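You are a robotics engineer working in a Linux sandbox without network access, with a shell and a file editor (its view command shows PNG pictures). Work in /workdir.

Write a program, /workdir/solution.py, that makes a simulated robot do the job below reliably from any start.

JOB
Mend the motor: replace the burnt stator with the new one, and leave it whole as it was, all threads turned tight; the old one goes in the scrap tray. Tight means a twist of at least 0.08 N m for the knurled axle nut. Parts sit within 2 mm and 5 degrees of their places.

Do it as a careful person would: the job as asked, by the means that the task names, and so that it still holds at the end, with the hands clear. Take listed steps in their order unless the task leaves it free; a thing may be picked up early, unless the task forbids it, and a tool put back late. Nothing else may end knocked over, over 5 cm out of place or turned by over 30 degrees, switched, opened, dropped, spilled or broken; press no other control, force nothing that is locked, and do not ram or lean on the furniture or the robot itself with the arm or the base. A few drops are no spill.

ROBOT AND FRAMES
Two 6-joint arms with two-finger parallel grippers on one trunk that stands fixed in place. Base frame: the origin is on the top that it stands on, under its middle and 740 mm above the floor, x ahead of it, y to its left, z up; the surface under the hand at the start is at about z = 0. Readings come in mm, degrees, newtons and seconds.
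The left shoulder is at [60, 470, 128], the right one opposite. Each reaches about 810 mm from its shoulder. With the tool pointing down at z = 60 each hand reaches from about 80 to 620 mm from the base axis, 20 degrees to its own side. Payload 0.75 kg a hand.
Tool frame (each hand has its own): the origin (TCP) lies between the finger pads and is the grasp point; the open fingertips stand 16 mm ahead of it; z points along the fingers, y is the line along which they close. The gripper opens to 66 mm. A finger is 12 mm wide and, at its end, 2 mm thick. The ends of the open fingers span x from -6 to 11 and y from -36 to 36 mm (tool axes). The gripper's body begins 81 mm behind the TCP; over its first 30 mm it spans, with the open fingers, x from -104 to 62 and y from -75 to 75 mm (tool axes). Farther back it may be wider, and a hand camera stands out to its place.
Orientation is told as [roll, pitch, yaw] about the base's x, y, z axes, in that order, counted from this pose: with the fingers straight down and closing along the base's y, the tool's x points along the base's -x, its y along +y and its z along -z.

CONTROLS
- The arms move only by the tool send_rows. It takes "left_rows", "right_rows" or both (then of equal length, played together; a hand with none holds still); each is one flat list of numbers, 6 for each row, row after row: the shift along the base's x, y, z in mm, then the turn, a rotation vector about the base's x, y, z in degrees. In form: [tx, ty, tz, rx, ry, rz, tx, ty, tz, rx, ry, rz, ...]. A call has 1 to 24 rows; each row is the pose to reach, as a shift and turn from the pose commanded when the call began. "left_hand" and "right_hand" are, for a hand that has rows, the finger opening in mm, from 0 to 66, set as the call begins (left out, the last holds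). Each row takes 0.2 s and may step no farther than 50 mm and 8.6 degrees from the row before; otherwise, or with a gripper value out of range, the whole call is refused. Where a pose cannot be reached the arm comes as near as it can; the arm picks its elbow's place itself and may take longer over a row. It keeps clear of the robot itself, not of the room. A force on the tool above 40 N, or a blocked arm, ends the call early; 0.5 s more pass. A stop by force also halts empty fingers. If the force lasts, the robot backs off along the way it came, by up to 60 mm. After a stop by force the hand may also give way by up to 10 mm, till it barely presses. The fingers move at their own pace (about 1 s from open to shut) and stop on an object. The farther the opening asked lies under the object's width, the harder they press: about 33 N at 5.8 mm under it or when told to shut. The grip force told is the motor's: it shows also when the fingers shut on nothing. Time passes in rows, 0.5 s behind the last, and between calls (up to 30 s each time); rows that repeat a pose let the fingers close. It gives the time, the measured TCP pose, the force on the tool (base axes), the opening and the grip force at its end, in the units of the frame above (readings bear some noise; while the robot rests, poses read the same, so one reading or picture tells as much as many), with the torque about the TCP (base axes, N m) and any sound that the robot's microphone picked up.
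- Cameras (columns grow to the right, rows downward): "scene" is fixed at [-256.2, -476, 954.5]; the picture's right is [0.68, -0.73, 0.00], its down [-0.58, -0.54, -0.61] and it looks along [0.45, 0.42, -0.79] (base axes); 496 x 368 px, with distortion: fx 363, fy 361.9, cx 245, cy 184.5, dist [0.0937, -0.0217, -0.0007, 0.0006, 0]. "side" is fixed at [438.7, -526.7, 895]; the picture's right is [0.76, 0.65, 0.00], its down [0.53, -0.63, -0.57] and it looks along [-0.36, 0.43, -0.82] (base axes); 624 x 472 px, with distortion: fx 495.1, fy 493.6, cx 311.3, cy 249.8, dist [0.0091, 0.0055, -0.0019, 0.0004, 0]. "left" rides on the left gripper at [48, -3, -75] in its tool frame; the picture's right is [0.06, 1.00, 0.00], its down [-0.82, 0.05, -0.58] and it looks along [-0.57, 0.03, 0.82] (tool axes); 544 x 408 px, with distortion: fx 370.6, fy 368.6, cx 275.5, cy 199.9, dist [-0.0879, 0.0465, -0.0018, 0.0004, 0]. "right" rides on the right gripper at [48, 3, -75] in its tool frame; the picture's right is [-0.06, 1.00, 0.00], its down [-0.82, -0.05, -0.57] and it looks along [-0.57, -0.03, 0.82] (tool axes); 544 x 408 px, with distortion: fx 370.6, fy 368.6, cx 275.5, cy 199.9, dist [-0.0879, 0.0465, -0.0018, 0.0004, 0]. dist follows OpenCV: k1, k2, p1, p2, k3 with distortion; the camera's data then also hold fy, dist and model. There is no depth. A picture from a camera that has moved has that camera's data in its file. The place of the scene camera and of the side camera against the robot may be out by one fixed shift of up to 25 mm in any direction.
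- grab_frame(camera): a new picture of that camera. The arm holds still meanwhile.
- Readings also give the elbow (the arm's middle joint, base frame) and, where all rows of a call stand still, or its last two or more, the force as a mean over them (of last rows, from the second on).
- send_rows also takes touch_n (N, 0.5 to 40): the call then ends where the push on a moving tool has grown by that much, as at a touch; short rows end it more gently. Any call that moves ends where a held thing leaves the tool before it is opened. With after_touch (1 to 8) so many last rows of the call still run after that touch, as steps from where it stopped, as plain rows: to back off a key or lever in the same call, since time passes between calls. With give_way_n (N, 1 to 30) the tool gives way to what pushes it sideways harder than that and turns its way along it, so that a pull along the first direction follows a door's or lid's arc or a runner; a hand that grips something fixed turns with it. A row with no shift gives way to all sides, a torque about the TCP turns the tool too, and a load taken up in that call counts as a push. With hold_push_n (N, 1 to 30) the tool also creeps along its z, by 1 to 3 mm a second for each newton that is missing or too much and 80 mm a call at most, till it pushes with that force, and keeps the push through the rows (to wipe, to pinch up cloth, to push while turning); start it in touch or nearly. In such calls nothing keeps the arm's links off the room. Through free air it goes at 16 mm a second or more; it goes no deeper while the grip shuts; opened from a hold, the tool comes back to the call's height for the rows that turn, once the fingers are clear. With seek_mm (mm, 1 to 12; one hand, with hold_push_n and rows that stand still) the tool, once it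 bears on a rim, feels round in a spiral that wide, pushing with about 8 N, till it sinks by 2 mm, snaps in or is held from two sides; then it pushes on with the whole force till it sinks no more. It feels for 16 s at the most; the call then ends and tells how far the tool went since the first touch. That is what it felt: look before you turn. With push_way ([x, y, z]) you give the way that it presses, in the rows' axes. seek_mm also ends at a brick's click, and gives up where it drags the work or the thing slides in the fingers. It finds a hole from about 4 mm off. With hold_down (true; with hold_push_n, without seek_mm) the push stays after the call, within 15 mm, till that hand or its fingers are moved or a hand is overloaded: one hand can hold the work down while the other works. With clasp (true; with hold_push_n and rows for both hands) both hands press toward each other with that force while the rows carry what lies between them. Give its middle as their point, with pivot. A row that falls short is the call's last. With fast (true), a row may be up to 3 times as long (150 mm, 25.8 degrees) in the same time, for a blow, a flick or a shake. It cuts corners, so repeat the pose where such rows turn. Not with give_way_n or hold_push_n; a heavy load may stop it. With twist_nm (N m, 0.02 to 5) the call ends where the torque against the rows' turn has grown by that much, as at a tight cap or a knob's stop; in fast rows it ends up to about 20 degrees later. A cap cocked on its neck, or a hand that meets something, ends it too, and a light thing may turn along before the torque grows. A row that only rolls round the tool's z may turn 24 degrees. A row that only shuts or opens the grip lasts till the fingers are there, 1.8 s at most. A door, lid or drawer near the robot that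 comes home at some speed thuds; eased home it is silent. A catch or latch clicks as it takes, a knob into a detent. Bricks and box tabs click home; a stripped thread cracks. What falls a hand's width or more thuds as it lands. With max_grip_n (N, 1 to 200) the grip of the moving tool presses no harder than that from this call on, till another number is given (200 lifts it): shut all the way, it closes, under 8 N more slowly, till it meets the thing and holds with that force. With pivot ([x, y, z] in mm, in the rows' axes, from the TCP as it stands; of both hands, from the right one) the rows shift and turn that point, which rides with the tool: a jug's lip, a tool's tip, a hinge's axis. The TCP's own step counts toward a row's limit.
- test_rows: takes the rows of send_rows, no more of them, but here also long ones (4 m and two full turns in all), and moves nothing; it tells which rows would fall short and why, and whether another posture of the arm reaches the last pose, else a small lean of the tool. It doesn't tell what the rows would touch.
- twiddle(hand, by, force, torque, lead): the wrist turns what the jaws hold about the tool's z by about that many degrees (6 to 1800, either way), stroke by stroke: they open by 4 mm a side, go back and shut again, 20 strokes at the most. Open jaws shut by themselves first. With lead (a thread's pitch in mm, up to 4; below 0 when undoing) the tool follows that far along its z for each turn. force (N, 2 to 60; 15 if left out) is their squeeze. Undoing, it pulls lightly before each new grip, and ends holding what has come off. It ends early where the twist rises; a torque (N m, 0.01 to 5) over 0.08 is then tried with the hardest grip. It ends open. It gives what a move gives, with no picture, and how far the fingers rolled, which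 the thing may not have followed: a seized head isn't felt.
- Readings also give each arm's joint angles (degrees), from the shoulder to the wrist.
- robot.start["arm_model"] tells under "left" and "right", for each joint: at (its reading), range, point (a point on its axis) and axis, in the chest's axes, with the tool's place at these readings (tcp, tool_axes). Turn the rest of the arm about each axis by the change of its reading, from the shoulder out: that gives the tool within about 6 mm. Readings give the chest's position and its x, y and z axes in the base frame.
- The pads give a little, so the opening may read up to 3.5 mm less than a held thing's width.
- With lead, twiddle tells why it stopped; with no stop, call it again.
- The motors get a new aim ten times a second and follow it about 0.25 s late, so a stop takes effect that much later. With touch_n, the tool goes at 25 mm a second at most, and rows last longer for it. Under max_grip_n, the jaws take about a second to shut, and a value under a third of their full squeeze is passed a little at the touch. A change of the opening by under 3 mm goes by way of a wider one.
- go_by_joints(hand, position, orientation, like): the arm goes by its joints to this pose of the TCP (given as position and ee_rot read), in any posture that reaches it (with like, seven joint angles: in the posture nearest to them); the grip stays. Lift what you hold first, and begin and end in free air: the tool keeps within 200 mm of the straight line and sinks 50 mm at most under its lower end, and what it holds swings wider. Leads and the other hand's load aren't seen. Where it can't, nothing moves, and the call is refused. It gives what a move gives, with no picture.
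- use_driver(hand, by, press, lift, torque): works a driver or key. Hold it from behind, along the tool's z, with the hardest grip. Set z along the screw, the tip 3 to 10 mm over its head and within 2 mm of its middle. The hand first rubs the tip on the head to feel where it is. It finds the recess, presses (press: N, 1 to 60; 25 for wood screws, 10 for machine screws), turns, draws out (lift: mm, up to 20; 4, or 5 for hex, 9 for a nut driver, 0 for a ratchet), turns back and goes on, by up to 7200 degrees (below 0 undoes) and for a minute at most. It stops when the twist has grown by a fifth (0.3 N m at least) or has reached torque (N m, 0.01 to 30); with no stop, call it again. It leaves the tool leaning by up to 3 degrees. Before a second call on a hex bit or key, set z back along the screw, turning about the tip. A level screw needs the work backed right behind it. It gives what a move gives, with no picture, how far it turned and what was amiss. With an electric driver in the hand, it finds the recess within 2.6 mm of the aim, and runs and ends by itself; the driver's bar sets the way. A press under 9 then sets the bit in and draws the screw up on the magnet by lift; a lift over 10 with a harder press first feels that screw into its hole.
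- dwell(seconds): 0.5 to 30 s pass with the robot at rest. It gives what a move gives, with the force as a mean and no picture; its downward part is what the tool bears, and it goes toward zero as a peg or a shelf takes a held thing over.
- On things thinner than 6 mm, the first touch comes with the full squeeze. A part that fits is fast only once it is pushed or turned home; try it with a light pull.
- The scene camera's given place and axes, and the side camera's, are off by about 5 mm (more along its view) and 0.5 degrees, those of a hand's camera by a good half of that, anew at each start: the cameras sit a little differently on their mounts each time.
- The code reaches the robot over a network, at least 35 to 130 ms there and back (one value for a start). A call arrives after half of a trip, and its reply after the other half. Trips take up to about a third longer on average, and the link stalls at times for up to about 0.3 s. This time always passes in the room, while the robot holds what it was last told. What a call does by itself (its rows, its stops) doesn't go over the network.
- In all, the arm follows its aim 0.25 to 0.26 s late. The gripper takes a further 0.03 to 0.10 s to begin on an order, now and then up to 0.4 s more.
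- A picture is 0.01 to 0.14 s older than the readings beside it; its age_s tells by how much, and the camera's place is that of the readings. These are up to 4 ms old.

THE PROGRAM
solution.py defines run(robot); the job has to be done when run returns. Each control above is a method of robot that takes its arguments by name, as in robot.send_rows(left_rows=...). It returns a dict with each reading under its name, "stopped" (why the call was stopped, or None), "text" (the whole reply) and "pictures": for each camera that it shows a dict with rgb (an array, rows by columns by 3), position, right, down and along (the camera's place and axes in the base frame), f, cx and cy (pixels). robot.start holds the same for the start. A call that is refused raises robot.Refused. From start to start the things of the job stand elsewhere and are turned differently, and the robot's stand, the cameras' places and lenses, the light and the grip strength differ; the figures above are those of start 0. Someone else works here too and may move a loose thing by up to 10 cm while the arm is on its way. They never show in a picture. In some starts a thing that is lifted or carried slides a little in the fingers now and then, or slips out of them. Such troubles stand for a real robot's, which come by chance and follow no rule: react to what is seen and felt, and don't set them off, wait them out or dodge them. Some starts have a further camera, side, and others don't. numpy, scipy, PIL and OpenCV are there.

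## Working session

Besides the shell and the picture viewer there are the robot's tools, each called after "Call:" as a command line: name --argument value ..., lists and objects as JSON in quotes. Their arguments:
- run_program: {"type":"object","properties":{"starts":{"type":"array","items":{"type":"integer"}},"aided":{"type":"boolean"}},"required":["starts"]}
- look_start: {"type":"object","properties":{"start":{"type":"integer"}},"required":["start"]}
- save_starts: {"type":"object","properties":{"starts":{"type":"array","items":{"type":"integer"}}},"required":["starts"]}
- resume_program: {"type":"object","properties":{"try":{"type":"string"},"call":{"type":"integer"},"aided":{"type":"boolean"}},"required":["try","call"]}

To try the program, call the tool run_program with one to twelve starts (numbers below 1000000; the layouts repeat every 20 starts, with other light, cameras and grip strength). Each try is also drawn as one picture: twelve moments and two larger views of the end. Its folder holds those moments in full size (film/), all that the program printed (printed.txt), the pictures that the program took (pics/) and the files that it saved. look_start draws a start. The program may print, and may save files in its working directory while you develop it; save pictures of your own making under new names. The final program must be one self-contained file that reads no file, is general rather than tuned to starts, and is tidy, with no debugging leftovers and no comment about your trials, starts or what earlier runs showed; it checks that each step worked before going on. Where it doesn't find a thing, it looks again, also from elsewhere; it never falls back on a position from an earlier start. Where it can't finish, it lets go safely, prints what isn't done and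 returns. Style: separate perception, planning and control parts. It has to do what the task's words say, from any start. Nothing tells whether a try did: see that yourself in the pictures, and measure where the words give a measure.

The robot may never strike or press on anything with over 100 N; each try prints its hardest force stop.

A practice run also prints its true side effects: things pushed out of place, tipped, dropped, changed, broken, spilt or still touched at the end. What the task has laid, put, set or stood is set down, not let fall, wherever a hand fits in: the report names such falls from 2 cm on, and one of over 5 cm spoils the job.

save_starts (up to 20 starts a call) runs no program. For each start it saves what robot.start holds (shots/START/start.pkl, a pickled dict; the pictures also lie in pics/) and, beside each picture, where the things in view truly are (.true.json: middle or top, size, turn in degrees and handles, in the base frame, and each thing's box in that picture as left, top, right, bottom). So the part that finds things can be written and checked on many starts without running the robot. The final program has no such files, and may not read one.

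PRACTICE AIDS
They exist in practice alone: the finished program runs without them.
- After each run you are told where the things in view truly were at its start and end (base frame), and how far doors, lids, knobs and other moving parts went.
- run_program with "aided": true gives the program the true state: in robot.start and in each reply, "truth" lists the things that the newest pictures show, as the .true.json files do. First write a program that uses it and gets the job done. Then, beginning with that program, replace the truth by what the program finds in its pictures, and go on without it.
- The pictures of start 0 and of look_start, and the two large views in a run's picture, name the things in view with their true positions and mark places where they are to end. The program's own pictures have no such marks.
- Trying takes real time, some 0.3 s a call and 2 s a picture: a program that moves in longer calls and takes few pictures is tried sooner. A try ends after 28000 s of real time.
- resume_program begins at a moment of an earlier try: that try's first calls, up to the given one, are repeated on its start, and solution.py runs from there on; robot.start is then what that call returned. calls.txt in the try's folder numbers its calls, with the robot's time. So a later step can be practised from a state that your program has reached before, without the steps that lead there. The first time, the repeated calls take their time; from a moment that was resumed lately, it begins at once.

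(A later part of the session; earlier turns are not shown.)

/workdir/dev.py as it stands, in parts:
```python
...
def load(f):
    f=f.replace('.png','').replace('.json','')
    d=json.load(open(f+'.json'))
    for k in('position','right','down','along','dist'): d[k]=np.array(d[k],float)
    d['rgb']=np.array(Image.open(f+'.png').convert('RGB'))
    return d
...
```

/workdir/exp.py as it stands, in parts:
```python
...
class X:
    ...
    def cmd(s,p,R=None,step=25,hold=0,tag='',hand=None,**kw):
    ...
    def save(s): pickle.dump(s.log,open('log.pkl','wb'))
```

Call:
run_program --starts '[14,11]' --aided true

```text
start 14: the program ran to its end; ended at 109 s after 143 calls; force stops 0; side effects: none; picture: runs/003_start14/film.png
truly, at the start (base frame, mm): new stator middle [197.0, -117.0, 10.0], turned -111.0 degrees; purple motor bell middle [158.0, 30.0, 80.0], turned -90.0 degrees; long white propeller middle [158.0, 30.0, 98.0], turned -90.0 degrees; red thrust bearing middle [158.0, 30.0, 107.0], turned -90.0 degrees; knurled axle nut middle [158.0, 30.0, 124.0], turned -90.0 degrees; scrap tray top [140.0, -248.0, 4.0], turned -94.0 degrees; scrap tray middle [140.0, -248.0, 12.0], turned -94.0 degrees; duct tape middle [533.0, 460.0, 24.0], turned -60.0 degrees; ruler middle [563.0, -380.0, 2.0], turned -84.0 degrees; leaflet middle [419.0, 30.0, 133.0], turned -102.0 degrees
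truly, at the end (base frame, mm): new stator middle [197.0, -117.0, 10.0], turned -111.0 degrees; purple motor bell middle [158.0, 30.0, 80.0], turned -90.0 degrees; long white propeller middle [158.0, 30.0, 98.0], turned -90.0 degrees; red thrust bearing middle [158.0, 30.0, 107.0], turned -90.0 degrees; knurled axle nut middle [158.0, 30.0, 124.0], turned -90.0 degrees; burnt stator middle [158.0, 30.0, 76.0], turned -90.0 degrees; scrap tray top [140.0, -248.0, 4.0], turned -94.0 degrees; leaflet middle [419.0, 30.0, 133.0], turned -102.0 degrees; scrap tray middle [140.0, -248.0, 12.0], turned -94.0 degrees; duct tape middle [533.0, 460.0, 24.0], turned -60.0 degrees
.9, 89.9] [3.5, 19.2, 3.9] 65.6 None
r1 80.8 [158.  30. 190.] [158.0, 29.8, 169.9] [3.4, 2.1, 89.9] [0.6, 1.1, -3.4] 65.6 None
r1 81.5 [158.  30. 190.] [158.3, 30.6, 169.9] [2.3, 2.0, 89.9] [6.1, 24.0, 5.8] 65.6 None
r1 82.3 [158.  30. 190.] [158.5, 30.9, 170.1] [1.2, 1.9, 89.9] [5.1, 23.2, 5.1] 65.6 None
r1 83.1 [158.  30. 190.] [158.0, 30.8, 170.3] [0.1, 1.9, 89.9] [4.3, 24.3, 5.9] 65.6 None
r1 83.8 [158.  30. 190.] [157.9, 31.3, 170.4] [-0.8, 2.0, 90.0] [5.3, 24.1, 5.2] 65.6 None
r1 84.6 [158.  30. 190.] [158.2, 31.9, 170.5] [-1.7, 1.9, 90.0] [4.7, 24.1, 5.5] 65.6 None
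r1 85.5 [158.  30. 190.] [157.1, 31.9, 170.7] [-1.4, 1.9, 90.0] [3.5, 23.6, 5.2] 65.6 None
r1 86.3 [158.  30. 190.] [155.7, 31.1, 170.1] [-0.3, 1.8, 90.1] [1.6, 10.1, 0.1] 65.6 None
r1 87.0 [158.  30. 190.] [156.1, 29.4, 171.6] [0.8, 2.0, 90.1] [0.8, 1.5, -2.6] 65.6 None
r2 87.8 [158.  30. 190.] [156.1, 28.9, 173.9] [1.0, 2.0, 90.7] [-2.2, -7.9, -7.7] 65.6 None
r2 88.6 [158.  30. 190.] [156.3, 29.0, 174.9] [1.0, 1.8, 91.8] [-0.3, 0.9, -1.2] 65.6 None
r2 89.3 [158.  30. 190.] [156.3, 29.1, 175.1] [1.0, 1.8, 92.7] [-0.3, -0.1, -2.5] 65.6 None
r2 90.2 [158.  30. 190.] [156.4, 29.2, 175.3] [1.0, 1.7, 92.4] [0.0, 1.9, -1.5] 65.6 None
r2 90.9 [158.  30. 190.] [156.7, 30.8, 175.5] [0.9, 1.3, 91.5] [3.9, 20.2, 6.2] 65.6 None
r2 91.7 [158.  30. 190.] [156.6, 30.6, 174.1] [0.8, 1.4, 90.2] [3.3, 18.8, 4.9] 65.6 None
r2 92.5 [158.  30. 190.] [156.7, 30.7, 171.8] [0.8, 1.5, 89.4] [3.8, 18.1, 4.0] 65.6 None
r2 93.2 [158.  30. 190.] [156.6, 30.6, 171.7] [0.8, 1.5, 88.3] [4.2, 22.2, 4.7] 65.6 None
r2 94.0 [158.  30. 190.] [156.7, 30.5, 171.8] [0.8, 1.5, 87.5] [0.8, 3.5, -2.3] 65.6 None
r2 94.8 [158.  30. 190.] [156.7, 30.5, 172.1] [0.8, 1.5, 87.9] [0.1, 2.5, -2.8] 65.6 None
r2 95.6 [158.  30. 190.] [156.8, 30.4, 172.3] [0.8, 1.4, 88.9] [-0.3, 1.7, -2.5] 65.6 None
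r2 96.3 [158.  30. 190.] [156.8, 30.0, 172.7] [0.9, 1.6, 89.7] [-1.3, -5.7, -6.1] 65.6 None
 97.9 [158. -70. 200.] [155.5, -68.4, 191.3] [1.0, 1.6, 89.9] [2.5, 14.4, 4.8] 65.6 None
 99.3 [ 158. -120.  130.] [156.4, -120.9, 123.0] [1.0, 1.4, 89.9] [2.7, 12.9, 1.0] 65.6 None
 101.0 [ 258. -120.  130.] [253.7, -122.2, 129.3] [1.2, -0.2, 119.8] [-5.8, -10.4, -3.8] 65.6 None
 103.0 [158. -70. 230.] [156.9, -72.6, 224.3] [1.6, -0.1, 139.4] [-1.4, -9.8, -6.8] 65.6 None
 106.2 [158. -10. 200.] [157.4, -12.8, 199.0] [0.1, 0.2, 50.2] [-3.8, -17.3, -7.0] 65.6 None
 109.3 [158.  30. 180.] [157.5, 26.8, 176.4] [1.3, 0.1, 129.4] [-4.0, -21.0, -7.5] 65.6 None

start 11: the program ran to its end; ended at 110 s after 143 calls; force stops 0; side effects: none; picture: runs/003_start11/film.png
truly, at the start (base frame, mm): new stator middle [195.0, -160.0, 10.0], turned -29.0 degrees; purple motor bell middle [108.0, -20.0, 80.0], turned -90.0 degrees; long white propeller middle [108.0, -20.0, 98.0], turned -90.0 degrees; red thrust bearing middle [108.0, -20.0, 107.0], turned -90.0 degrees; knurled axle nut middle [108.0, -20.0, 124.0], turned -90.0 degrees; scrap tray top [73.0, -202.0, 4.0], turned 26.0 degrees; duct tape middle [483.0, 410.0, 24.0], turned -60.0 degrees; ruler middle [513.0, -430.0, 2.0], turned -84.0 degrees; scrap tray middle [73.0, -202.0, 12.0], turned 26.0 degrees
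truly, at the end (base frame, mm): new stator middle [195.0, -160.0, 10.0], turned -29.0 degrees; purple motor bell middle [108.0, -20.0, 80.0], turned -90.0 degrees; long white propeller middle [108.0, -20.0, 98.0], turned -90.0 degrees; red thrust bearing middle [108.0, -20.0, 107.0], turned -90.0 degrees; knurled axle nut middle [108.0, -20.0, 124.0], turned -90.0 degrees; burnt stator middle [108.0, -20.0, 76.0], turned -90.0 degrees; scrap tray top [73.0, -202.0, 4.0], turned 26.0 degrees; scrap tray middle [73.0, -202.0, 12.0], turned 26.0 degrees; duct tape middle [483.0, 410.0, 24.0], turned -60.0 degrees; leaflet middle [416.0, -23.0, 133.0], turned -82.0 degrees
 66.1 None
r1 81.1 [108. -20. 190.] [108.2, -20.3, 175.2] [2.9, 1.8, 90.1] [0.1, -0.1, -3.5] 66.1 None
r1 81.9 [108. -20. 190.] [109.1, -20.2, 175.3] [1.8, 1.9, 90.1] [0.1, -2.8, -4.6] 66.1 None
r1 82.7 [108. -20. 190.] [109.2, -20.0, 175.5] [0.8, 1.9, 90.1] [0.3, -0.1, -4.8] 66.1 None
r1 83.5 [108. -20. 190.] [108.9, -19.1, 175.7] [-0.4, 1.8, 90.0] [1.7, 8.1, 0.4] 66.1 None
r1 84.3 [108. -20. 190.] [107.9, -18.5, 175.5] [-1.4, 1.8, 90.0] [1.3, 8.3, 0.0] 66.1 None
r1 85.1 [108. -20. 190.] [108.7, -18.3, 175.7] [-2.4, 1.8, 90.0] [2.0, 11.9, 1.5] 66.1 None
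r1 85.9 [108. -20. 190.] [107.1, -17.8, 175.9] [-1.8, 1.6, 90.1] [1.5, 11.3, 0.0] 66.1 None
r1 86.7 [108. -20. 190.] [107.5, -17.9, 175.9] [-0.9, 1.5, 90.2] [1.5, 11.8, 1.9] 66.1 None
r1 87.4 [108. -20. 190.] [106.9, -19.0, 176.0] [0.2, 1.6, 90.2] [-0.5, 3.4, -2.9] 66.1 None
r2 88.2 [108. -20. 190.] [107.4, -19.3, 176.2] [0.6, 1.6, 90.7] [1.2, 12.8, 2.4] 66.1 None
r2 88.9 [108. -20. 190.] [107.4, -19.4, 176.3] [0.7, 1.6, 91.5] [-0.2, 2.0, -2.7] 66.1 None
r2 89.7 [108. -20. 190.] [107.4, -19.5, 176.5] [0.7, 1.6, 92.5] [-0.4, 0.8, -3.1] 66.1 None
r2 90.5 [108. -20. 190.] [107.4, -19.4, 176.7] [0.7, 1.6, 92.2] [0.7, 1.9, -3.2] 66.1 None
r2 91.3 [108. -20. 190.] [107.4, -19.5, 176.9] [0.7, 1.6, 91.3] [0.2, 2.6, -2.9] 66.1 None
r2 92.0 [108. -20. 190.] [108.1, -18.9, 177.0] [0.4, 1.4, 90.0] [1.7, 10.3, 1.4] 66.1 None
r2 92.8 [108. -20. 190.] [108.0, -19.2, 176.7] [0.4, 1.5, 89.1] [1.6, 13.7, 4.3] 66.1 None
r2 93.5 [108. -20. 190.] [108.0, -19.3, 176.7] [0.4, 1.5, 88.1] [1.7, 9.7, 1.3] 66.1 None
r2 94.3 [108. -20. 190.] [108.0, -19.3, 176.9] [0.3, 1.5, 87.3] [0.0, 1.5, -3.1] 66.1 None
r2 95.1 [108. -20. 190.] [108.0, -19.3, 177.1] [0.3, 1.5, 87.6] [1.2, 5.7, -1.5] 66.1 None
r2 95.9 [108. -20. 190.] [108.0, -19.3, 177.2] [0.4, 1.4, 88.6] [0.5, 4.4, -1.7] 66.1 None
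r2 96.7 [108. -20. 190.] [108.0, -19.3, 177.3] [0.4, 1.4, 89.7] [1.4, 9.2, 1.8] 66.1 None
 98.2 [ 108. -120.  200.] [107.0, -119.8, 191.4] [0.4, 1.4, 89.7] [1.3, 11.3, 4.3] 66.1 None
 99.8 [ 108. -170.  130.] [107.4, -172.8, 125.3] [0.4, 1.2, 89.8] [0.5, 11.4, 1.3] 66.1 None
 101.4 [ 208. -170.  130.] [206.9, -174.2, 128.1] [0.7, -0.5, 120.0] [-5.2, -8.7, -3.6] 66.1 None
 103.4 [ 108. -120.  230.] [109.7, -121.2, 228.0] [0.7, -0.3, 139.6] [-1.5, -10.2, -5.7] 66.1 None
 106.6 [108. -60. 200.] [108.7, -63.0, 199.0] [-0.3, 0.0, 50.2] [-1.8, -11.8, -4.5] 66.1 None
 109.7 [108. -20. 180.] [108.1, -22.5, 176.9] [1.0, 0.1, 129.7] [-1.3, -13.9, -5.2] 66.1 None
```

```bash
cd /workdir; cat > kin.py <<'E'
import numpy as np
from scipy.spatial.transform import Rotation as Rot
R0=np.diag([-1.,1,-1])
def rot(rpy): return Rot.from_euler('xyz',rpy,degrees=True).as_matrix()@R0
J6=[0,1,3,4,5,6]
class Kin:
    def __init__(s,m,chest=(0,0,128)):
        s.at=np.array(m['at'])[J6];s.pt=np.array(m['point'])[J6]+chest;s.ax=np.array(m['axis'])[J6]
        s.ax/=np.linalg.norm(s.ax,axis=1)[:,None]
        s.tcp=np.array(m['tcp'])+chest;u,_,v=np.linalg.svd(np.array(m['tool_axes']).T);s.R=u@v
    def fk(s,q,jac=False):
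        R=np.eye(3);t=np.zeros(3);A=[];P=[]
        for i in range(6):
            A.append(R@s.ax[i]);P.append(R@s.pt[i]+t)
            Ri=Rot.from_rotvec(s.ax[i]*(q[i]-s.at[i]),degrees=True).as_matrix()
            t=t+R@(s.pt[i]-Ri@s.pt[i]);R=R@Ri
        p=R@s.tcp+t;Rt=R@s.R
        if not jac: return p,Rt
        A=np.array(A);P=np.array(P)
        return p,Rt,np.r_[np.cross(A,p-P).T*np.pi/180,A.T]
    def ik(s,p,R,q):
        q=np.array(q,float)
        for _ in range(12):
            p1,R1,J=s.fk(q,True)
            e=np.r_[p-p1,Rot.from_matrix(R@R1.T).as_rotvec(degrees=True)]
            q+=np.linalg.solve(J,e)
            if np.abs(e).max()<1e-4:break
        return q
E
python3 - <<'E'
from kin import *
import pickle
np.set_printoptions(linewidth=200,suppress=True,precision=2)
L=pickle.load(open('runs/003_start14/log.pkl','rb'))
K=Kin(L[0]['r']['arm_model']['right'])
for l in L:
    if 'cp' not in l: continue
    r=l['r'];q0=np.array(r['right_joint angles'])[J6]
    q=K.ik(np.array(r['right_position']),rot(r['right_ee_rot']),q0);qc=K.ik(l['cp'],l['cR'],q0)
    J=K.fk(q,True)[2]
    tau=J[:3].T@np.array(r['right_force'])*180/np.pi/1000+J[3:].T@np.array(r['right_torque'])
    print('%4s'%l['tag'],' '.join('%6.1f'%v for v in l['cp']),'|',' '.join('%6.1f'%v for v in r['right_position']),'|',' '.join('%5.2f'%v for v in q[:5]),'|',' '.join('%5.2f'%v for v in qc-q),'|',' '.join('%5.2f'%v for v in tau))
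E
```

```text
start  288.3 -303.2  341.2 |  288.3 -303.2  341.2 | 36.05 -10.40 79.48  0.17 111.48 |  0.00  0.00  0.00  0.00  0.00  0.00 |  0.11 -0.16 -0.06  0.07  0.09  0.00
      180.0 -250.0  300.0 |  182.1 -247.3  298.9 | 60.88 -17.77 94.92  0.50 103.91 |  0.52 -1.22  0.84 -0.52 -0.63 -0.20 | -0.30 -0.31 -3.51 -0.21 -1.63  0.01
      180.0 -250.0  300.0 |  181.5 -247.1  298.1 | 61.02 -17.83 95.12  0.50 103.77 |  0.38 -1.16  0.63 -0.52 -0.48 -0.04 | -0.37 -0.10 -3.03 -0.27 -1.53  0.03
      180.0 -250.0  300.0 |  180.7 -247.4  298.4 | 61.12 -17.99 95.21  0.53 103.75 |  0.28 -1.00  0.55 -0.55 -0.47  0.05 | -0.35  0.02 -3.02 -0.22 -1.58  0.05
      180.0 -250.0  300.0 |  180.6 -247.5  298.2 | 61.13 -18.03 95.27  0.53 103.72 |  0.27 -0.96  0.48 -0.55 -0.43  0.04 |  0.14  0.37 -2.11  0.09 -1.27  0.01
      180.0 -250.0  300.0 |  180.5 -247.7  298.0 | 61.13 -18.08 95.36  0.53 103.68 |  0.27 -0.92  0.39 -0.55 -0.40  0.04 |  0.03  0.12 -2.48  0.04 -1.33  0.01
      180.0 -250.0  300.0 |  180.5 -247.9  297.8 | 61.16 -18.20 95.50  0.47 103.53 |  0.24 -0.79  0.25 -0.48 -0.25  0.03 |  0.05  0.35 -2.59  0.06 -1.51  0.00
      158.0  -30.0  240.0 |  157.7  -33.6  238.2 | 77.05 18.46 63.06  0.76 98.80 |  0.40  0.69 -1.40 -0.77  0.44  0.09 |  0.14  1.91  4.93 -0.06  3.05  0.01
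      158.0   30.0  190.0 |  157.1   27.3  188.7 | 78.67 32.35 50.22  0.72 97.93 |  0.25  0.43 -0.99 -0.73  0.11  0.05 | -0.39  2.67  5.46 -0.16  3.94 -0.03
      158.0   30.0  190.0 |  157.1   28.4  188.9 | 78.73 32.55 49.82  0.64 98.00 |  0.19  0.22 -0.60 -0.65  0.04  0.00 | -0.46  1.80  4.55 -0.14  3.57 -0.02
 ax0  160.0   30.0  190.0 |  157.1   28.6  188.9 | 78.73 32.61 49.72  0.64 98.05 | -0.04  0.28 -0.70 -0.65  0.08 -0.13 | -0.05  0.54  2.63  0.06  2.46  0.00
 ax0  162.0   30.0  190.0 |  158.1   28.2  188.9 | 78.61 32.55 49.82  0.64 98.00 | -0.14  0.46 -1.00 -0.65  0.21 -0.33 |  0.14  1.38  3.70  0.08  3.01  0.00
 ax0  164.0   30.0  190.0 |  160.0   28.0  188.7 | 78.39 32.50 49.96  0.66 97.83 | -0.13  0.64 -1.35 -0.67  0.47 -0.32 |  0.24 -0.30  1.34  0.15  1.68  0.01
 ax0  166.0   30.0  190.0 |  161.6   27.7  188.6 | 78.21 32.50 49.97  0.66 97.82 | -0.17  0.76 -1.57 -0.67  0.58 -0.36 |  0.11  0.94  2.64  0.11  2.22  0.01
 ax0  168.0   30.0  190.0 |  163.7   27.2  188.7 | 77.96 32.49 49.97  0.66 97.83 | -0.15  0.90 -1.80 -0.67  0.66 -0.34 |  0.30  0.21  1.97  0.14  1.95 -0.03
 ax0  166.0   30.0  190.0 |  164.2   27.3  188.5 | 77.91 32.54 49.92  0.66 97.83 |  0.13  0.72 -1.53 -0.67  0.56 -0.06 | -0.53 -0.11  1.67 -0.16  1.88 -0.01
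 ax0  164.0   30.0  190.0 |  162.2   28.7  188.5 | 78.15 32.62 49.78  0.70 97.69 |  0.11  0.51 -1.17 -0.71  0.61 -0.09 | -0.33 -1.97 -2.13 -0.08 -0.87 -0.03
 ax0  162.0   30.0  190.0 |  161.1   28.9  188.3 | 78.27 32.61 49.85  0.70 97.64 |  0.20  0.41 -1.03 -0.71  0.58  0.01 | -0.42 -1.57 -1.69 -0.07 -0.67 -0.06
 ax0  160.0   30.0  190.0 |  159.4   29.3  187.4 | 78.48 32.69 49.88  0.68 97.62 |  0.22  0.20 -0.85 -0.69  0.51  0.03 | -0.10 -2.10 -2.65 -0.00 -1.35 -0.05
 ax0  158.0   30.0  190.0 |  157.6   29.5  187.1 | 78.68 32.63 50.04  0.68 97.51 |  0.24  0.15 -0.81 -0.69  0.53  0.05 | -0.08 -1.29 -1.16  0.05 -0.43 -0.03
 ax0  156.0   30.0  190.0 |  155.9   29.6  186.8 | 78.88 32.65 50.06  0.66 97.57 |  0.26  0.01 -0.64 -0.67  0.40  0.07 |  0.12 -1.87 -2.66  0.13 -1.57  0.00
 ax0  154.0   30.0  190.0 |  152.2   30.3  185.9 | 79.31 32.71 50.13  0.65 97.53 |  0.05 -0.16 -0.51 -0.66  0.35 -0.13 | -0.10 -2.65 -3.39  0.02 -1.76 -0.07
 ax0  152.0   30.0  190.0 |  151.7   30.2  185.3 | 79.37 32.74 50.20  0.63 97.53 |  0.21 -0.30 -0.40 -0.64  0.28  0.03 | -0.23 -1.63 -2.74 -0.02 -1.67 -0.01
 ax0  150.0   30.0  190.0 |  149.8   30.3  183.9 | 79.59 32.71 50.51  0.61 97.34 |  0.21 -0.38 -0.53 -0.62  0.39  0.04 |  0.13 -1.81 -2.44  0.10 -1.27 -0.02
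 ax0  148.0   30.0  190.0 |  147.2   30.2  182.6 | 79.85 32.72 50.75  0.68 97.31 |  0.18 -0.49 -0.59 -0.69  0.35 -0.01 | -0.35 -2.25 -3.72 -0.08 -2.27 -0.02
 ax0  150.0   30.0  190.0 |  147.7   30.0  182.3 | 79.79 32.68 50.87  0.68 97.22 |  0.01 -0.35 -0.89 -0.69  0.51 -0.17 |  0.12 -1.47 -2.80  0.13 -1.81  0.03
 ax0  152.0   30.0  190.0 |  148.8   29.9  182.4 | 79.66 32.71 50.80  0.68 97.26 | -0.09 -0.27 -1.00 -0.69  0.54 -0.27 |  0.40 -0.14 -0.00  0.21  0.10  0.03
 ax0  154.0   30.0  190.0 |  151.1   29.1  182.4 | 79.39 32.61 50.98  0.67 97.19 | -0.04 -0.06 -1.37 -0.68  0.69 -0.22 | -0.22  1.74  2.93 -0.05  1.78  0.05
 ax0  156.0   30.0  190.0 |  152.7   28.9  182.3 | 79.21 32.63 50.96  0.67 97.19 | -0.08  0.03 -1.54 -0.68  0.77 -0.26 |  0.06 -0.36 -0.32  0.11 -0.05  0.01
 ax0  158.0   30.0  190.0 |  154.3   28.6  182.3 | 79.03 32.63 50.96  0.67 97.20 | -0.11  0.14 -1.73 -0.68  0.85 -0.30 | -0.58 -0.64 -0.55 -0.18 -0.11  0.02
 ax1  158.0   32.0  190.0 |  154.7   29.3  185.7 | 79.02 32.66 50.26  0.63 97.55 | -0.06  0.72 -2.06 -0.64  0.92 -0.24 |  0.43  2.01  5.12  0.17  3.88  0.02
 ax1  158.0   34.0  190.0 |  155.3   31.5  187.3 | 78.99 33.30 48.85  0.65 98.22 |  0.01  0.69 -1.71 -0.66  0.70 -0.18 |  0.38  2.99  5.91  0.18  4.17  0.02
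 ax1  158.0   36.0  190.0 |  156.0   33.6  187.0 | 78.95 33.85 47.95  0.67 98.47 |  0.09  0.76 -1.90 -0.68  0.91 -0.11 |  0.26  2.75  5.86  0.12  4.31  0.01
 ax1  158.0   38.0  190.0 |  156.5   36.4  187.1 | 78.96 34.86 46.18  0.65 99.33 |  0.12  0.39 -1.25 -0.66  0.53 -0.08 |  0.38  3.33  5.93  0.17  4.14 -0.03
 ax1  158.0   40.0  190.0 |  157.0   38.5  186.4 | 78.95 35.53 45.14  0.65 99.70 |  0.17  0.39 -1.38 -0.66  0.66 -0.04 |  0.58  3.42  6.19  0.21  4.46 -0.00
 ax1  158.0   38.0  190.0 |  157.1   38.8  186.4 | 78.94 35.52 45.16  0.67 99.59 |  0.14 -0.27 -0.23 -0.68  0.27 -0.07 |  0.18 -2.19 -2.60  0.11 -1.35 -0.04
 ax1  158.0   36.0  190.0 |  156.8   37.7  180.8 | 78.96 35.56 46.18  0.65 99.14 |  0.09 -0.95 -0.13 -0.66  0.24 -0.12 | -0.01 -1.69 -3.56  0.06 -2.61  0.02
 ax1  158.0   34.0  190.0 |  156.5   35.7  173.2 | 78.98 35.60 47.59  0.58 98.60 |  0.03 -1.61 -0.45 -0.59  0.32 -0.17 | -0.04 -2.27 -5.34  0.06 -4.09 -0.01
 ax1  158.0   32.0  190.0 |  156.3   34.7  170.1 | 78.96 35.51 48.35  0.62 98.24 | -0.00 -2.14 -0.15 -0.63  0.23 -0.20 |  0.41 -1.78 -5.88  0.25 -4.89  0.00
 ax1  158.0   30.0  190.0 |  156.0   33.0  169.6 | 78.96 35.07 49.21  0.60 97.91 | -0.05 -2.29  0.01 -0.61  0.13 -0.24 | -0.07 -1.47 -5.51  0.04 -4.66  0.03
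 ax1  158.0   28.0  190.0 |  155.9   30.7  170.6 | 78.93 34.42 50.16  0.60 97.63 | -0.05 -2.23  0.07 -0.61  0.00 -0.24 |  0.36 -1.28 -5.53  0.22 -4.72  0.02
 ax1  158.0   26.0  190.0 |  156.2   27.9  171.0 | 78.83 33.54 51.59  0.61 96.97 |  0.00 -1.92 -0.39 -0.62  0.25 -0.18 |  0.24 -1.52 -5.60  0.17 -4.58  0.02
 ax1  158.0   24.0  190.0 |  155.9   25.9  171.3 | 78.82 33.07 52.35  0.59 96.79 | -0.04 -2.01 -0.19 -0.60  0.05 -0.22 |  0.29 -1.22 -5.59  0.16 -4.66 -0.01
 ax1  158.0   22.0  190.0 |  156.3   23.7  171.2 | 78.72 32.39 53.53  0.61 96.19 |  0.02 -1.88 -0.44 -0.62  0.27 -0.16 | -0.22 -1.47 -5.68 -0.02 -4.55 -0.02
 ax1  158.0   20.0  190.0 |  157.2   21.7  171.4 | 78.58 31.90 54.32  0.60 95.89 |  0.11 -1.94 -0.32 -0.61  0.20 -0.05 |  0.30 -1.21 -5.53  0.22 -4.50  0.04
 ax1  158.0   22.0  190.0 |  157.2   21.6  171.4 | 78.58 31.87 54.37  0.60 95.87 |  0.16 -1.37 -1.28 -0.61  0.59 -0.01 |  0.70  0.12 -2.13  0.33 -2.11  0.02
 ax1  158.0   24.0  190.0 |  157.4   22.9  175.0 | 78.59 31.91 53.60  0.58 96.18 |  0.19 -0.86 -1.45 -0.59  0.65  0.02 |  0.13  2.91  3.62  0.05  1.70  0.01
 ax1  158.0   26.0  190.0 |  157.7   24.1  179.1 | 78.59 31.95 52.73  0.56 96.59 |  0.23 -0.34 -1.53 -0.57  0.63  0.07 |  0.07  3.29  4.31  0.01  2.20 -0.01
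 ax1  158.0   28.0  190.0 |  157.8   25.7  184.7 | 78.60 31.87 51.80  0.60 96.91 |  0.27  0.32 -1.57 -0.61  0.72  0.10 |  0.12  2.73  5.25  0.03  3.49 -0.04
 ax1  158.0   30.0  190.0 |  157.6   26.5  188.1 | 78.63 32.00 50.92  0.64 97.46 |  0.29  0.77 -1.69 -0.65  0.58  0.10 |  0.04  2.60  5.75  0.02  4.11 -0.04
 ax2  158.0   30.0  194.0 |  157.8   27.9  191.3 | 78.67 32.42 49.58  0.57 98.26 |  0.25  0.53 -1.44 -0.57  0.69  0.07 |  0.51  2.89  5.79  0.20  4.07 -0.01
 ax2  158.0   30.0  198.0 |  157.7   27.9  195.7 | 78.64 32.64 48.37  0.67 99.28 |  0.27  0.52 -1.35 -0.68  0.59  0.07 |  0.15  2.52  5.45  0.05  4.01  0.02
 ax2  158.0   30.0  202.0 |  157.9   27.8  198.9 | 78.65 32.76 47.53  0.57 99.97 |  0.26  0.63 -1.70 -0.58  0.85  0.06 |  0.06  2.36  5.58  0.03  4.29 -0.03
 ax2  158.0   30.0  206.0 |  157.5   27.6  203.9 | 78.66 33.09 45.99  0.65 101.29 |  0.25  0.56 -1.39 -0.66  0.49  0.02 | -0.33  2.55  5.43 -0.14  4.10 -0.01
 ax2  158.0   30.0  210.0 |  157.6   28.4  206.7 | 78.70 33.40 44.91  0.57 101.95 |  0.21  0.55 -1.59 -0.58  0.83 -0.01 | -0.49  2.96  5.65 -0.20  4.13 -0.03
 ax2  158.0   30.0  206.0 |  157.5   29.3  205.0 | 78.72 33.46 45.14  0.59 101.56 |  0.19  0.19 -0.53 -0.60  0.22 -0.03 | -0.16 -1.99 -2.62 -0.01 -1.45 -0.03
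 ax2  158.0   30.0  202.0 |  157.8   29.9  198.5 | 78.68 33.51 46.32  0.65 100.55 |  0.23 -0.12 -0.48 -0.66  0.26  0.01 | -0.05 -2.48 -3.24  0.01 -1.77 -0.02
 ax2  158.0   30.0  198.0 |  157.5   30.0  192.1 | 78.74 33.51 47.56  0.59 99.60 |  0.18 -0.35 -0.55 -0.60  0.27 -0.02 | -0.29 -1.89 -3.32 -0.06 -2.20  0.00
 ax2  158.0   30.0  194.0 |  157.6   30.3  186.0 | 78.71 33.56 48.65  0.65 98.67 |  0.20 -0.60 -0.51 -0.66  0.27  0.01 | -0.31 -2.04 -3.81 -0.09 -2.60 -0.05
 ax2  158.0   30.0  190.0 |  157.6   30.4  181.1 | 78.72 33.50 49.70  0.63 97.79 |  0.19 -0.73 -0.47 -0.64  0.26  0.01 | -0.19 -2.17 -4.04 -0.02 -2.70 -0.05
 ax2  158.0   30.0  186.0 |  157.5   29.8  172.7 | 78.72 33.59 51.17  0.63 96.74 |  0.20 -0.97 -0.91 -0.64  0.43  0.02 | -0.22 -1.83 -4.86 -0.04 -3.70 -0.01
 ax2  158.0   30.0  182.0 |  157.5   30.1  170.0 | 78.72 33.51 51.83  0.64 96.06 |  0.20 -1.02 -0.56 -0.65  0.23  0.03 | -0.06 -1.54 -4.52  0.04 -3.48 -0.01
 ax2  158.0   30.0  178.0 |  157.3   29.7  163.7 | 78.75 33.45 53.13  0.61 95.01 |  0.17 -1.09 -0.89 -0.61  0.43  0.01 | -0.32 -1.58 -4.79 -0.06 -3.67 -0.02
 ax2  158.0   30.0  174.0 |  157.4   29.8  160.3 | 78.74 33.43 53.81  0.60 94.35 |  0.18 -1.17 -0.64 -0.61  0.26  0.03 | -0.15 -1.97 -4.93 -0.04 -3.55 -0.04
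 ax2  158.0   30.0  170.0 |  157.2   29.5  154.8 | 78.77 33.47 54.81  0.57 93.51 |  0.15 -1.28 -0.73 -0.58  0.27  0.01 | -0.10 -1.05 -4.63 -0.01 -3.73  0.01
 ax2  158.0   30.0  174.0 |  157.1   29.1  154.9 | 78.74 33.47 54.79  0.64 93.65 |  0.18 -1.20 -1.62 -0.65  0.96  0.03 | -0.43  0.97 -0.56 -0.15 -1.23  0.04
 ax2  158.0   30.0  178.0 |  156.6   27.9  158.2 | 78.79 33.43 54.23  0.59 94.54 |  0.13 -1.07 -1.99 -0.60  0.90 -0.03 |  0.14  2.70  2.84  0.08  1.06 -0.03
 ax2  158.0   30.0  182.0 |  156.9   28.5  165.8 | 78.78 33.33 52.95  0.57 95.52 |  0.14 -0.85 -1.68 -0.58  0.78 -0.02 | -0.49  3.10  3.54 -0.16  1.56  0.06
 ax2  158.0   30.0  186.0 |  156.9   29.3  171.2 | 78.77 33.37 51.83  0.63 96.29 |  0.14 -0.76 -1.56 -0.64  0.87 -0.03 | -0.13  3.12  4.03 -0.07  2.08  0.02
 ax2  158.0   30.0  190.0 |  156.5   29.0  176.7 | 78.81 33.41 50.70  0.63 97.38 |  0.10 -0.64 -1.48 -0.64  0.67 -0.08 | -0.64  3.01  4.27 -0.25  2.39 -0.05
  r0  158.0   30.0  190.0 |  156.6   31.3  171.9 | 78.84 33.33 51.76  0.64 95.80 | -0.00 -1.57 -0.80 -0.46  0.54 -0.15 | -0.58 -0.69 -3.94 -0.26 -3.47  0.00
  r0  158.0   30.0  190.0 |  156.5   32.2  169.7 | 78.84 33.13 52.51  0.72 94.84 | -0.08 -2.35  0.13 -0.34 -0.18 -0.20 | -0.45 -1.66 -5.62 -0.26 -4.48  0.01
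  r0  158.0   30.0  190.0 |  156.0   32.3  169.8 | 78.81 32.00 54.44  0.95 92.88 | -0.13 -2.16 -0.18 -0.37  0.13 -0.23 |  0.24 -2.05 -5.91  0.14 -4.45  0.05
  r0  158.0   30.0  190.0 |  155.6   29.7  173.1 | 78.77 31.94 53.91  1.03 94.10 | -0.00 -1.15 -1.27 -0.65  0.57 -0.14 | -0.13  2.57  3.12 -0.07  1.45  0.05
  r0  158.0   30.0  190.0 |  156.1   29.2  181.7 | 78.77 31.90 52.32  0.86 95.59 |  0.07 -0.14 -1.36 -0.67  0.75 -0.09 | -0.19  2.25  4.61 -0.03  3.12  0.04
  r0  158.0   30.0  190.0 |  157.3   28.7  186.3 | 78.75 32.53 50.36  0.55 97.47 |  0.17  0.24 -1.13 -0.55  0.58 -0.00 | -0.26  2.62  5.68 -0.05  4.07 -0.02
  r0  158.0   30.0  190.0 |  157.1   28.4  186.8 | 78.80 33.50 48.62  0.45 99.25 |  0.19  0.33 -1.19 -0.66  0.53 -0.02 | -0.25  2.00  4.30 -0.09  3.14 -0.01
  r0  158.0   30.0  190.0 |  156.7   28.2  186.9 | 78.91 34.37 47.11  0.28 100.77 |  0.16  0.55 -1.56 -0.68  0.78  0.02 | -0.15  2.83  5.76  0.00  4.21  0.01
  r0  158.0   30.0  190.0 |  156.4   28.2  186.7 | 78.98 35.46 45.28  0.19 102.51 |  0.16  0.60 -1.70 -0.78  0.85 -0.02 |  0.31  2.90  5.91  0.14  4.42 -0.01
  r0  158.0   30.0  190.0 |  157.1   31.3  185.1 | 78.99 35.59 45.32  0.12 101.60 |  0.07 -0.68  0.22 -0.52 -0.05 -0.03 | -0.07 -2.48 -3.15  0.01 -1.70 -0.02
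  r0  158.0   30.0  190.0 |  156.3   32.0  174.6 | 78.99 35.57 47.40  0.38 99.80 | -0.00 -1.74  0.02 -0.59 -0.02 -0.11 | -0.03 -2.03 -5.10 -0.06 -3.99  0.00
  r0  158.0   30.0  190.0 |  156.5   32.4  169.6 | 79.00 35.19 49.01  0.34 98.26 | -0.08 -2.42  0.22 -0.35 -0.21 -0.14 |  0.04 -1.37 -5.39 -0.05 -4.60  0.03
  r1  158.0   30.0  190.0 |  156.9   32.1  169.3 | 78.51 35.03 49.36  1.47 98.00 |  0.02 -2.05 -0.48 -0.49  0.39 -0.04 |  0.29  0.62 -2.25  0.03 -2.81 -0.00
  r1  158.0   30.0  190.0 |  156.6   30.8  169.5 | 78.27 34.98 49.42  2.11 98.32 | -0.12 -1.79 -0.89 -0.14  0.41 -0.13 |  0.14  1.05 -1.62  0.02 -2.39  0.06
  r1  158.0   30.0  190.0 |  156.8   30.8  169.8 | 77.77 34.94 49.47  3.34 98.27 | -0.00 -1.54 -1.28 -0.38  0.80 -0.12 |  0.10 -1.16 -4.43  0.09 -3.84  0.01
  r1  158.0   30.0  190.0 |  158.0   29.8  169.9 | 77.78 34.85 49.61  2.90 98.35 |  0.37 -1.66 -1.07 -0.93  0.38  0.15 | -0.17  1.55  0.55  0.02 -0.50 -0.04
  r1  158.0   30.0  190.0 |  158.3   30.6  169.9 | 78.17 34.77 49.70  1.85 97.99 |  0.36 -1.79 -0.82 -0.87  0.39  0.14 | -0.63 -1.69 -5.67 -0.11 -4.66 -0.06
  r1  158.0   30.0  190.0 |  158.5   30.9  170.1 | 78.57 34.55 50.02  0.80 97.57 |  0.35 -1.78 -0.80 -0.81  0.47  0.14 | -0.22 -1.37 -5.32  0.02 -4.47 -0.05
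  r1  158.0   30.0  190.0 |  158.0   30.8  170.3 | 79.03 34.28 50.44 -0.27 97.21 |  0.27 -1.70 -0.87 -0.73  0.50  0.06 |  0.24 -1.74 -5.74  0.15 -4.66 -0.01
  r1  158.0   30.0  190.0 |  157.9   31.3  170.4 | 79.41 34.35 50.31 -1.17 97.20 |  0.28 -1.97 -0.39 -0.82  0.18  0.16 | -0.27 -1.36 -5.51 -0.08 -4.64 -0.04
  r1  158.0   30.0  190.0 |  158.2   31.9  170.5 | 79.72 34.27 50.44 -2.04 96.90 |  0.35 -2.08 -0.17 -0.95  0.15  0.22 |  0.07 -1.52 -5.59 -0.01 -4.63 -0.07
  r1  158.0   30.0  190.0 |  157.1   31.9  170.7 | 79.73 34.27 50.39 -1.74 97.00 | -0.04 -1.89 -0.47 -0.25  0.38 -0.09 |  0.51 -1.41 -5.39  0.05 -4.50  0.02
  r1  158.0   30.0  190.0 |  155.7   31.1  170.1 | 79.44 34.06 50.86 -0.64 96.84 | -0.14 -1.48 -1.29 -0.36  0.87 -0.10 |  0.12  0.20 -1.98 -0.02 -2.22  0.04
  r1  158.0   30.0  190.0 |  156.1   29.4  171.6 | 78.96 34.04 50.61  0.39 97.51 | -0.04 -1.27 -1.38 -0.40  0.54  0.00 | -0.27  1.39  0.47 -0.19 -0.35  0.01
  r2  158.0   30.0  190.0 |  156.1   28.9  173.9 | 78.88 34.01 50.23  0.56 97.97 |  0.04 -1.23 -1.00 -0.57  0.07 -0.35 |  0.33  3.32  3.41  0.09  1.36  0.01
  r2  158.0   30.0  190.0 |  156.3   29.0  174.9 | 78.86 33.89 50.24  0.57 97.90 |  0.06 -1.12 -1.01 -0.58  0.15 -0.23 |  0.22  0.85  0.41  0.07  0.03  0.02
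  r2  158.0   30.0  190.0 |  156.3   29.1  175.1 | 78.87 33.93 50.12  0.53 97.97 |  0.04 -1.16 -0.90 -0.55  0.07 -0.34 |  0.12  1.46  0.95  0.05  0.21  0.02
  r2  158.0   30.0  190.0 |  156.4   29.2  175.3 | 78.85 33.87 50.19  0.57 97.87 |  0.07 -1.10 -0.96 -0.58  0.17  0.38 |  0.24  1.10  0.37  0.09 -0.13 -0.06
  r2  158.0   30.0  190.0 |  156.7   30.8  175.5 | 78.84 33.93 50.05  0.59 97.54 |  0.07 -1.15 -0.82 -0.60  0.51  0.49 |  0.04 -1.93 -5.02 -0.02 -3.82 -0.04
  r2  158.0   30.0  190.0 |  156.6   30.6  174.1 | 78.88 33.89 50.39  0.50 97.30 |  0.03 -1.11 -1.16 -0.51  0.74  0.16 |  0.21 -1.41 -4.47  0.05 -3.58 -0.05
  r2  158.0   30.0  190.0 |  156.7   30.7  171.8 | 78.87 33.95 50.72  0.51 96.99 |  0.04 -1.17 -1.50 -0.52  1.05  0.38 | -0.13 -1.13 -4.25 -0.11 -3.57 -0.02
  r2  158.0   30.0  190.0 |  156.6   30.6  171.7 | 78.87 33.90 50.82  0.54 96.93 |  0.05 -1.13 -1.60 -0.55  1.11  0.28 |  0.04 -1.14 -5.00  0.01 -4.22  0.00
  r2  158.0   30.0  190.0 |  156.7   30.5  171.8 | 78.85 33.87 50.85  0.56 96.92 |  0.07 -1.10 -1.63 -0.57  1.12  0.50 | -0.07  1.08 -0.19 -0.06 -0.98  0.01
  r2  158.0   30.0  190.0 |  156.7   30.5  172.1 | 78.85 33.89 50.77  0.55 96.99 |  0.06 -1.11 -1.55 -0.56  1.05 -0.11 |  0.16  1.26  0.12  0.05 -0.79  0.03
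  r2  158.0   30.0  190.0 |  156.8   30.4  172.3 | 78.84 33.78 50.92  0.54 96.87 |  0.07 -1.00 -1.69 -0.55  1.18 -0.10 |  0.30  1.10  0.21  0.06 -0.58  0.01
  r2  158.0   30.0  190.0 |  156.8   30.0  172.7 | 78.82 33.90 50.64  0.58 97.25 |  0.10 -1.13 -1.41 -0.59  0.80 -0.28 |  0.06  2.56  2.50 -0.01  0.85  0.04
      158.0  -70.0  200.0 |  155.5  -68.4  191.3 | 76.34 11.81 81.73  0.59 88.29 | -0.10 -1.52  0.42 -0.60 -0.69 -0.19 |  0.33 -0.79 -4.32  0.17 -2.61  0.04
      158.0 -120.0  130.0 |  156.4 -120.9  123.0 | 74.25  4.86 104.45  0.60 72.35 |  0.12 -1.20  0.11 -0.61 -0.53  0.20 |  0.29 -0.27 -4.05  0.13 -2.46  0.01
      258.0 -120.0  130.0 |  253.7 -122.2  129.3 | 60.51 10.48 95.62  0.77 74.86 |  0.01  0.10 -0.29 -0.81 -0.74  0.03 |  0.00  1.24  4.20 -0.09  2.11 -0.00
      158.0  -70.0  230.0 |  156.9  -72.6  224.3 | 75.92 10.68 76.99  0.76 93.74 |  0.33 -0.36 -0.61 -0.81 -0.42 -0.31 | -0.39  1.67  3.69 -0.17  1.77 -0.00
      158.0  -10.0  200.0 |  157.4  -12.8  199.0 | 77.89 22.17 64.89  0.20 93.11 |  0.08  0.58 -1.09 -0.18  0.39  0.27 |  0.07  1.81  5.16 -0.01  3.33 -0.02
      158.0   30.0  180.0 |  157.5   26.8  176.4 | 78.62 32.45 52.41  0.71 96.24 |  0.31 -0.04 -0.63 -0.75 -0.40 -0.37 | -0.09  2.57  5.71 -0.12  4.05  0.03
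```

```bash
cd /workdir; cat > solution.py <<'E'
import sys,time; sys.path.insert(0,'/workdir')
from exp import *
from kin import *
def run(robot):
    T={t['name']:t for t in robot.start['truth']}
    m=np.array(T['knurled axle nut']['centre']);m[2]=0
    x=X(robot);K=Kin(robot.start['arm_model']['right'])
    x.cmd([180,-250,300],rot([0,0,80]))
    x.cmd(m+[0,-60,240],rot([0,0,90]))
    c=m+[0,0,190]
    x.cmd(c)
    q=K.ik(x.p,x.R,np.array(x.r['right_joint angles'])[J6])
    for k in range(6): x.cmd(c,hold=4,tag='h')
    for j,seq in [(4,[.2,.4,.6,.8,1,.8,.6,.4,.2,0,-.2,-.4,-.6,-.4,-.2,0]),(2,[.4,.8,1.2,1.4,1.6,1.8,1.8,1.8,1.2,.6,0,-.2,-.4,-.6,-.6,-.6,0]),(1,[.4,.8,1.2,1.4,1.6,1.6,1.6,.8,0,-.8,-1.2,-1.4,-1.6,-1.8,-2,-2,-2,0]),(5,[1,2,1,0,-1,0])]:
        for v in seq:
            q1=q.copy();q1[j]+=v
            x.cmd(*K.fk(q1),tag=f'j{j}')
    x.save()
E
cat > ana.py <<'E'
from kin import *
import pickle,sys
L=pickle.load(open(sys.argv[1]+'/log.pkl','rb'))
K=Kin(L[0]['r']['arm_model']['right'])
for l in L:
    if 'cp' not in l: continue
    r=l['r'];q0=np.array(r['right_joint angles'])[J6]
    q=K.ik(np.array(r['right_position']),rot(r['right_ee_rot']),q0);qc=K.ik(l['cp'],l['cR'],q0)
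    f=lambda a,s='%5.2f':' '.join(s%v for v in a)
    print('%2s'%l['tag'],f(qc[[1,2,4]]),'|',f(q[[1,2,4]]),'|',f(q0[[1,2,4]],'%.1f'),'|',f((qc-q)[[0,1,2,3,4]]),'|',f(r['right_force'],'%5.1f'))
E
```

```text
(no output)
```

Call:
run_program --starts '[14]' --aided true

```text
start 14: the program ran to its end; ended at 61 s after 66 calls; force stops 0; side effects: none; picture: runs/004_start14/film.png
truly, at the start (base frame, mm): new stator middle [197.0, -117.0, 10.0], turned -111.0 degrees; purple motor bell middle [158.0, 30.0, 80.0], turned -90.0 degrees; long white propeller middle [158.0, 30.0, 98.0], turned -90.0 degrees; red thrust bearing middle [158.0, 30.0, 107.0], turned -90.0 degrees; knurled axle nut middle [158.0, 30.0, 124.0], turned -90.0 degrees; scrap tray top [140.0, -248.0, 4.0], turned -94.0 degrees; scrap tray middle [140.0, -248.0, 12.0], turned -94.0 degrees; duct tape middle [533.0, 460.0, 24.0], turned -60.0 degrees; ruler middle [563.0, -380.0, 2.0], turned -84.0 degrees; leaflet middle [419.0, 30.0, 133.0], turned -102.0 degrees
truly, at the end (base frame, mm): new stator middle [197.0, -117.0, 10.0], turned -111.0 degrees; purple motor bell middle [158.0, 30.0, 80.0], turned -90.0 degrees; long white propeller middle [158.0, 30.0, 98.0], turned -90.0 degrees; red thrust bearing middle [158.0, 30.0, 107.0], turned -90.0 degrees; knurled axle nut middle [158.0, 30.0, 124.0], turned -90.0 degrees; burnt stator middle [158.0, 30.0, 76.0], turned -90.0 degrees; scrap tray top [140.0, -248.0, 4.0], turned -94.0 degrees; leaflet middle [419.0, 30.0, 133.0], turned -102.0 degrees; scrap tray middle [140.0, -248.0, 12.0], turned -94.0 degrees; duct tape middle [533.0, 460.0, 24.0], turned -60.0 degrees
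2 40.3 [158.3  31.6 193.1] [156.8, 30.8, 188.4] [0.7, -0.1, 90.0] [-0.8, 1.9, 2.4] 66.2 None
j2 41.1 [158.3  31.6 193.1] [156.9, 30.8, 188.3] [0.7, -0.1, 90.0] [-0.4, 1.3, 2.5] 66.2 None
j2 41.8 [158.  30. 190.] [157.0, 30.7, 186.3] [0.7, 0.1, 90.0] [1.4, 8.0, 4.7] 66.2 None
j1 42.6 [158.1  30.4 186.4] [157.4, 30.2, 185.2] [0.6, 0.3, 89.9] [2.0, 3.2, 3.3] 66.2 None
j1 43.5 [158.2  30.8 182.9] [157.4, 29.5, 181.3] [0.7, 1.0, 89.9] [-2.0, -10.4, -1.3] 66.2 None
j1 44.3 [158.2  31.2 179.3] [157.7, 30.6, 180.3] [0.7, 0.7, 89.9] [1.6, 5.5, 5.3] 66.2 None
j1 45.2 [158.3  31.3 177.5] [157.4, 29.9, 178.3] [0.7, 1.1, 89.9] [-1.6, -7.0, -0.7] 66.2 None
j1 45.9 [158.3  31.5 175.7] [157.3, 29.9, 176.1] [0.8, 1.4, 89.9] [-0.6, -1.9, 2.8] 66.2 None
j1 46.7 [158.3  31.5 175.7] [157.3, 29.9, 175.9] [0.8, 1.4, 89.9] [-0.3, -2.3, 2.1] 66.2 None
j1 47.5 [158.3  31.5 175.7] [157.4, 29.9, 175.7] [0.8, 1.4, 89.9] [-1.6, -2.4, 2.7] 66.2 None
j1 48.2 [158.2  30.8 182.9] [157.2, 30.0, 175.7] [0.9, 1.4, 89.9] [-1.7, -6.4, -2.2] 66.2 None
j1 49.1 [158.  30. 190.] [157.2, 29.4, 175.9] [0.9, 1.6, 89.9] [1.3, 5.4, 0.0] 66.2 None
j1 49.9 [157.8  29.1 197.1] [157.7, 29.6, 176.1] [0.8, 1.5, 89.9] [3.4, 14.1, 0.1] 66.2 None
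j1 50.6 [157.7  28.6 200.7] [157.3, 28.8, 177.1] [0.9, 1.5, 89.9] [0.4, 2.1, -6.0] 66.2 None
j1 51.4 [157.7  28.4 202.4] [157.6, 29.2, 180.3] [0.8, 1.1, 89.9] [3.2, 12.8, 0.2] 66.2 None
j1 52.1 [157.6  28.1 204.2] [157.6, 29.2, 180.7] [0.8, 1.0, 89.9] [0.8, 0.2, -5.2] 66.2 None
j1 52.9 [157.6  27.8 206. ] [157.4, 29.3, 185.7] [0.6, 0.2, 89.9] [3.9, 20.6, 4.2] 66.2 None
j1 53.7 [157.5  27.6 207.7] [157.2, 28.6, 186.1] [0.6, 0.4, 89.9] [1.6, 4.3, -3.0] 66.2 None
j1 54.4 [157.5  27.6 207.7] [157.2, 28.6, 186.5] [0.6, 0.4, 89.9] [1.2, 4.8, -3.5] 66.2 None
j1 55.2 [157.5  27.6 207.7] [157.3, 28.6, 186.7] [0.6, 0.3, 89.9] [0.9, 5.2, -3.4] 66.2 None
j1 56.0 [158.  30. 190.] [157.1, 28.0, 181.9] [0.6, 0.7, 89.9] [2.8, 13.8, 5.9] 66.2 None
j5 56.7 [158.  30. 190.] [156.6, 27.1, 182.3] [0.7, 0.9, 89.1] [-2.8, -15.7, -7.7] 66.2 None
j5 57.5 [158.  30. 190.] [156.6, 27.6, 182.4] [0.7, 0.8, 88.2] [-0.4, 0.2, 0.2] 66.2 None
j5 58.2 [158.  30. 190.] [156.7, 27.8, 182.3] [0.7, 0.7, 88.5] [-0.2, -1.5, 0.2] 66.2 None
j5 59.0 [158.  30. 190.] [156.2, 27.4, 182.4] [0.8, 0.8, 89.9] [-2.6, -12.6, -6.1] 66.2 None
j5 59.8 [158.  30. 190.] [156.3, 28.5, 182.5] [0.8, 0.5, 90.7] [1.4, 5.1, 2.5] 66.2 None
j5 60.5 [158.  30. 190.] [156.5, 27.6, 182.8] [0.8, 0.8, 90.3] [-2.3, -12.6, -6.2] 66.2 None
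```

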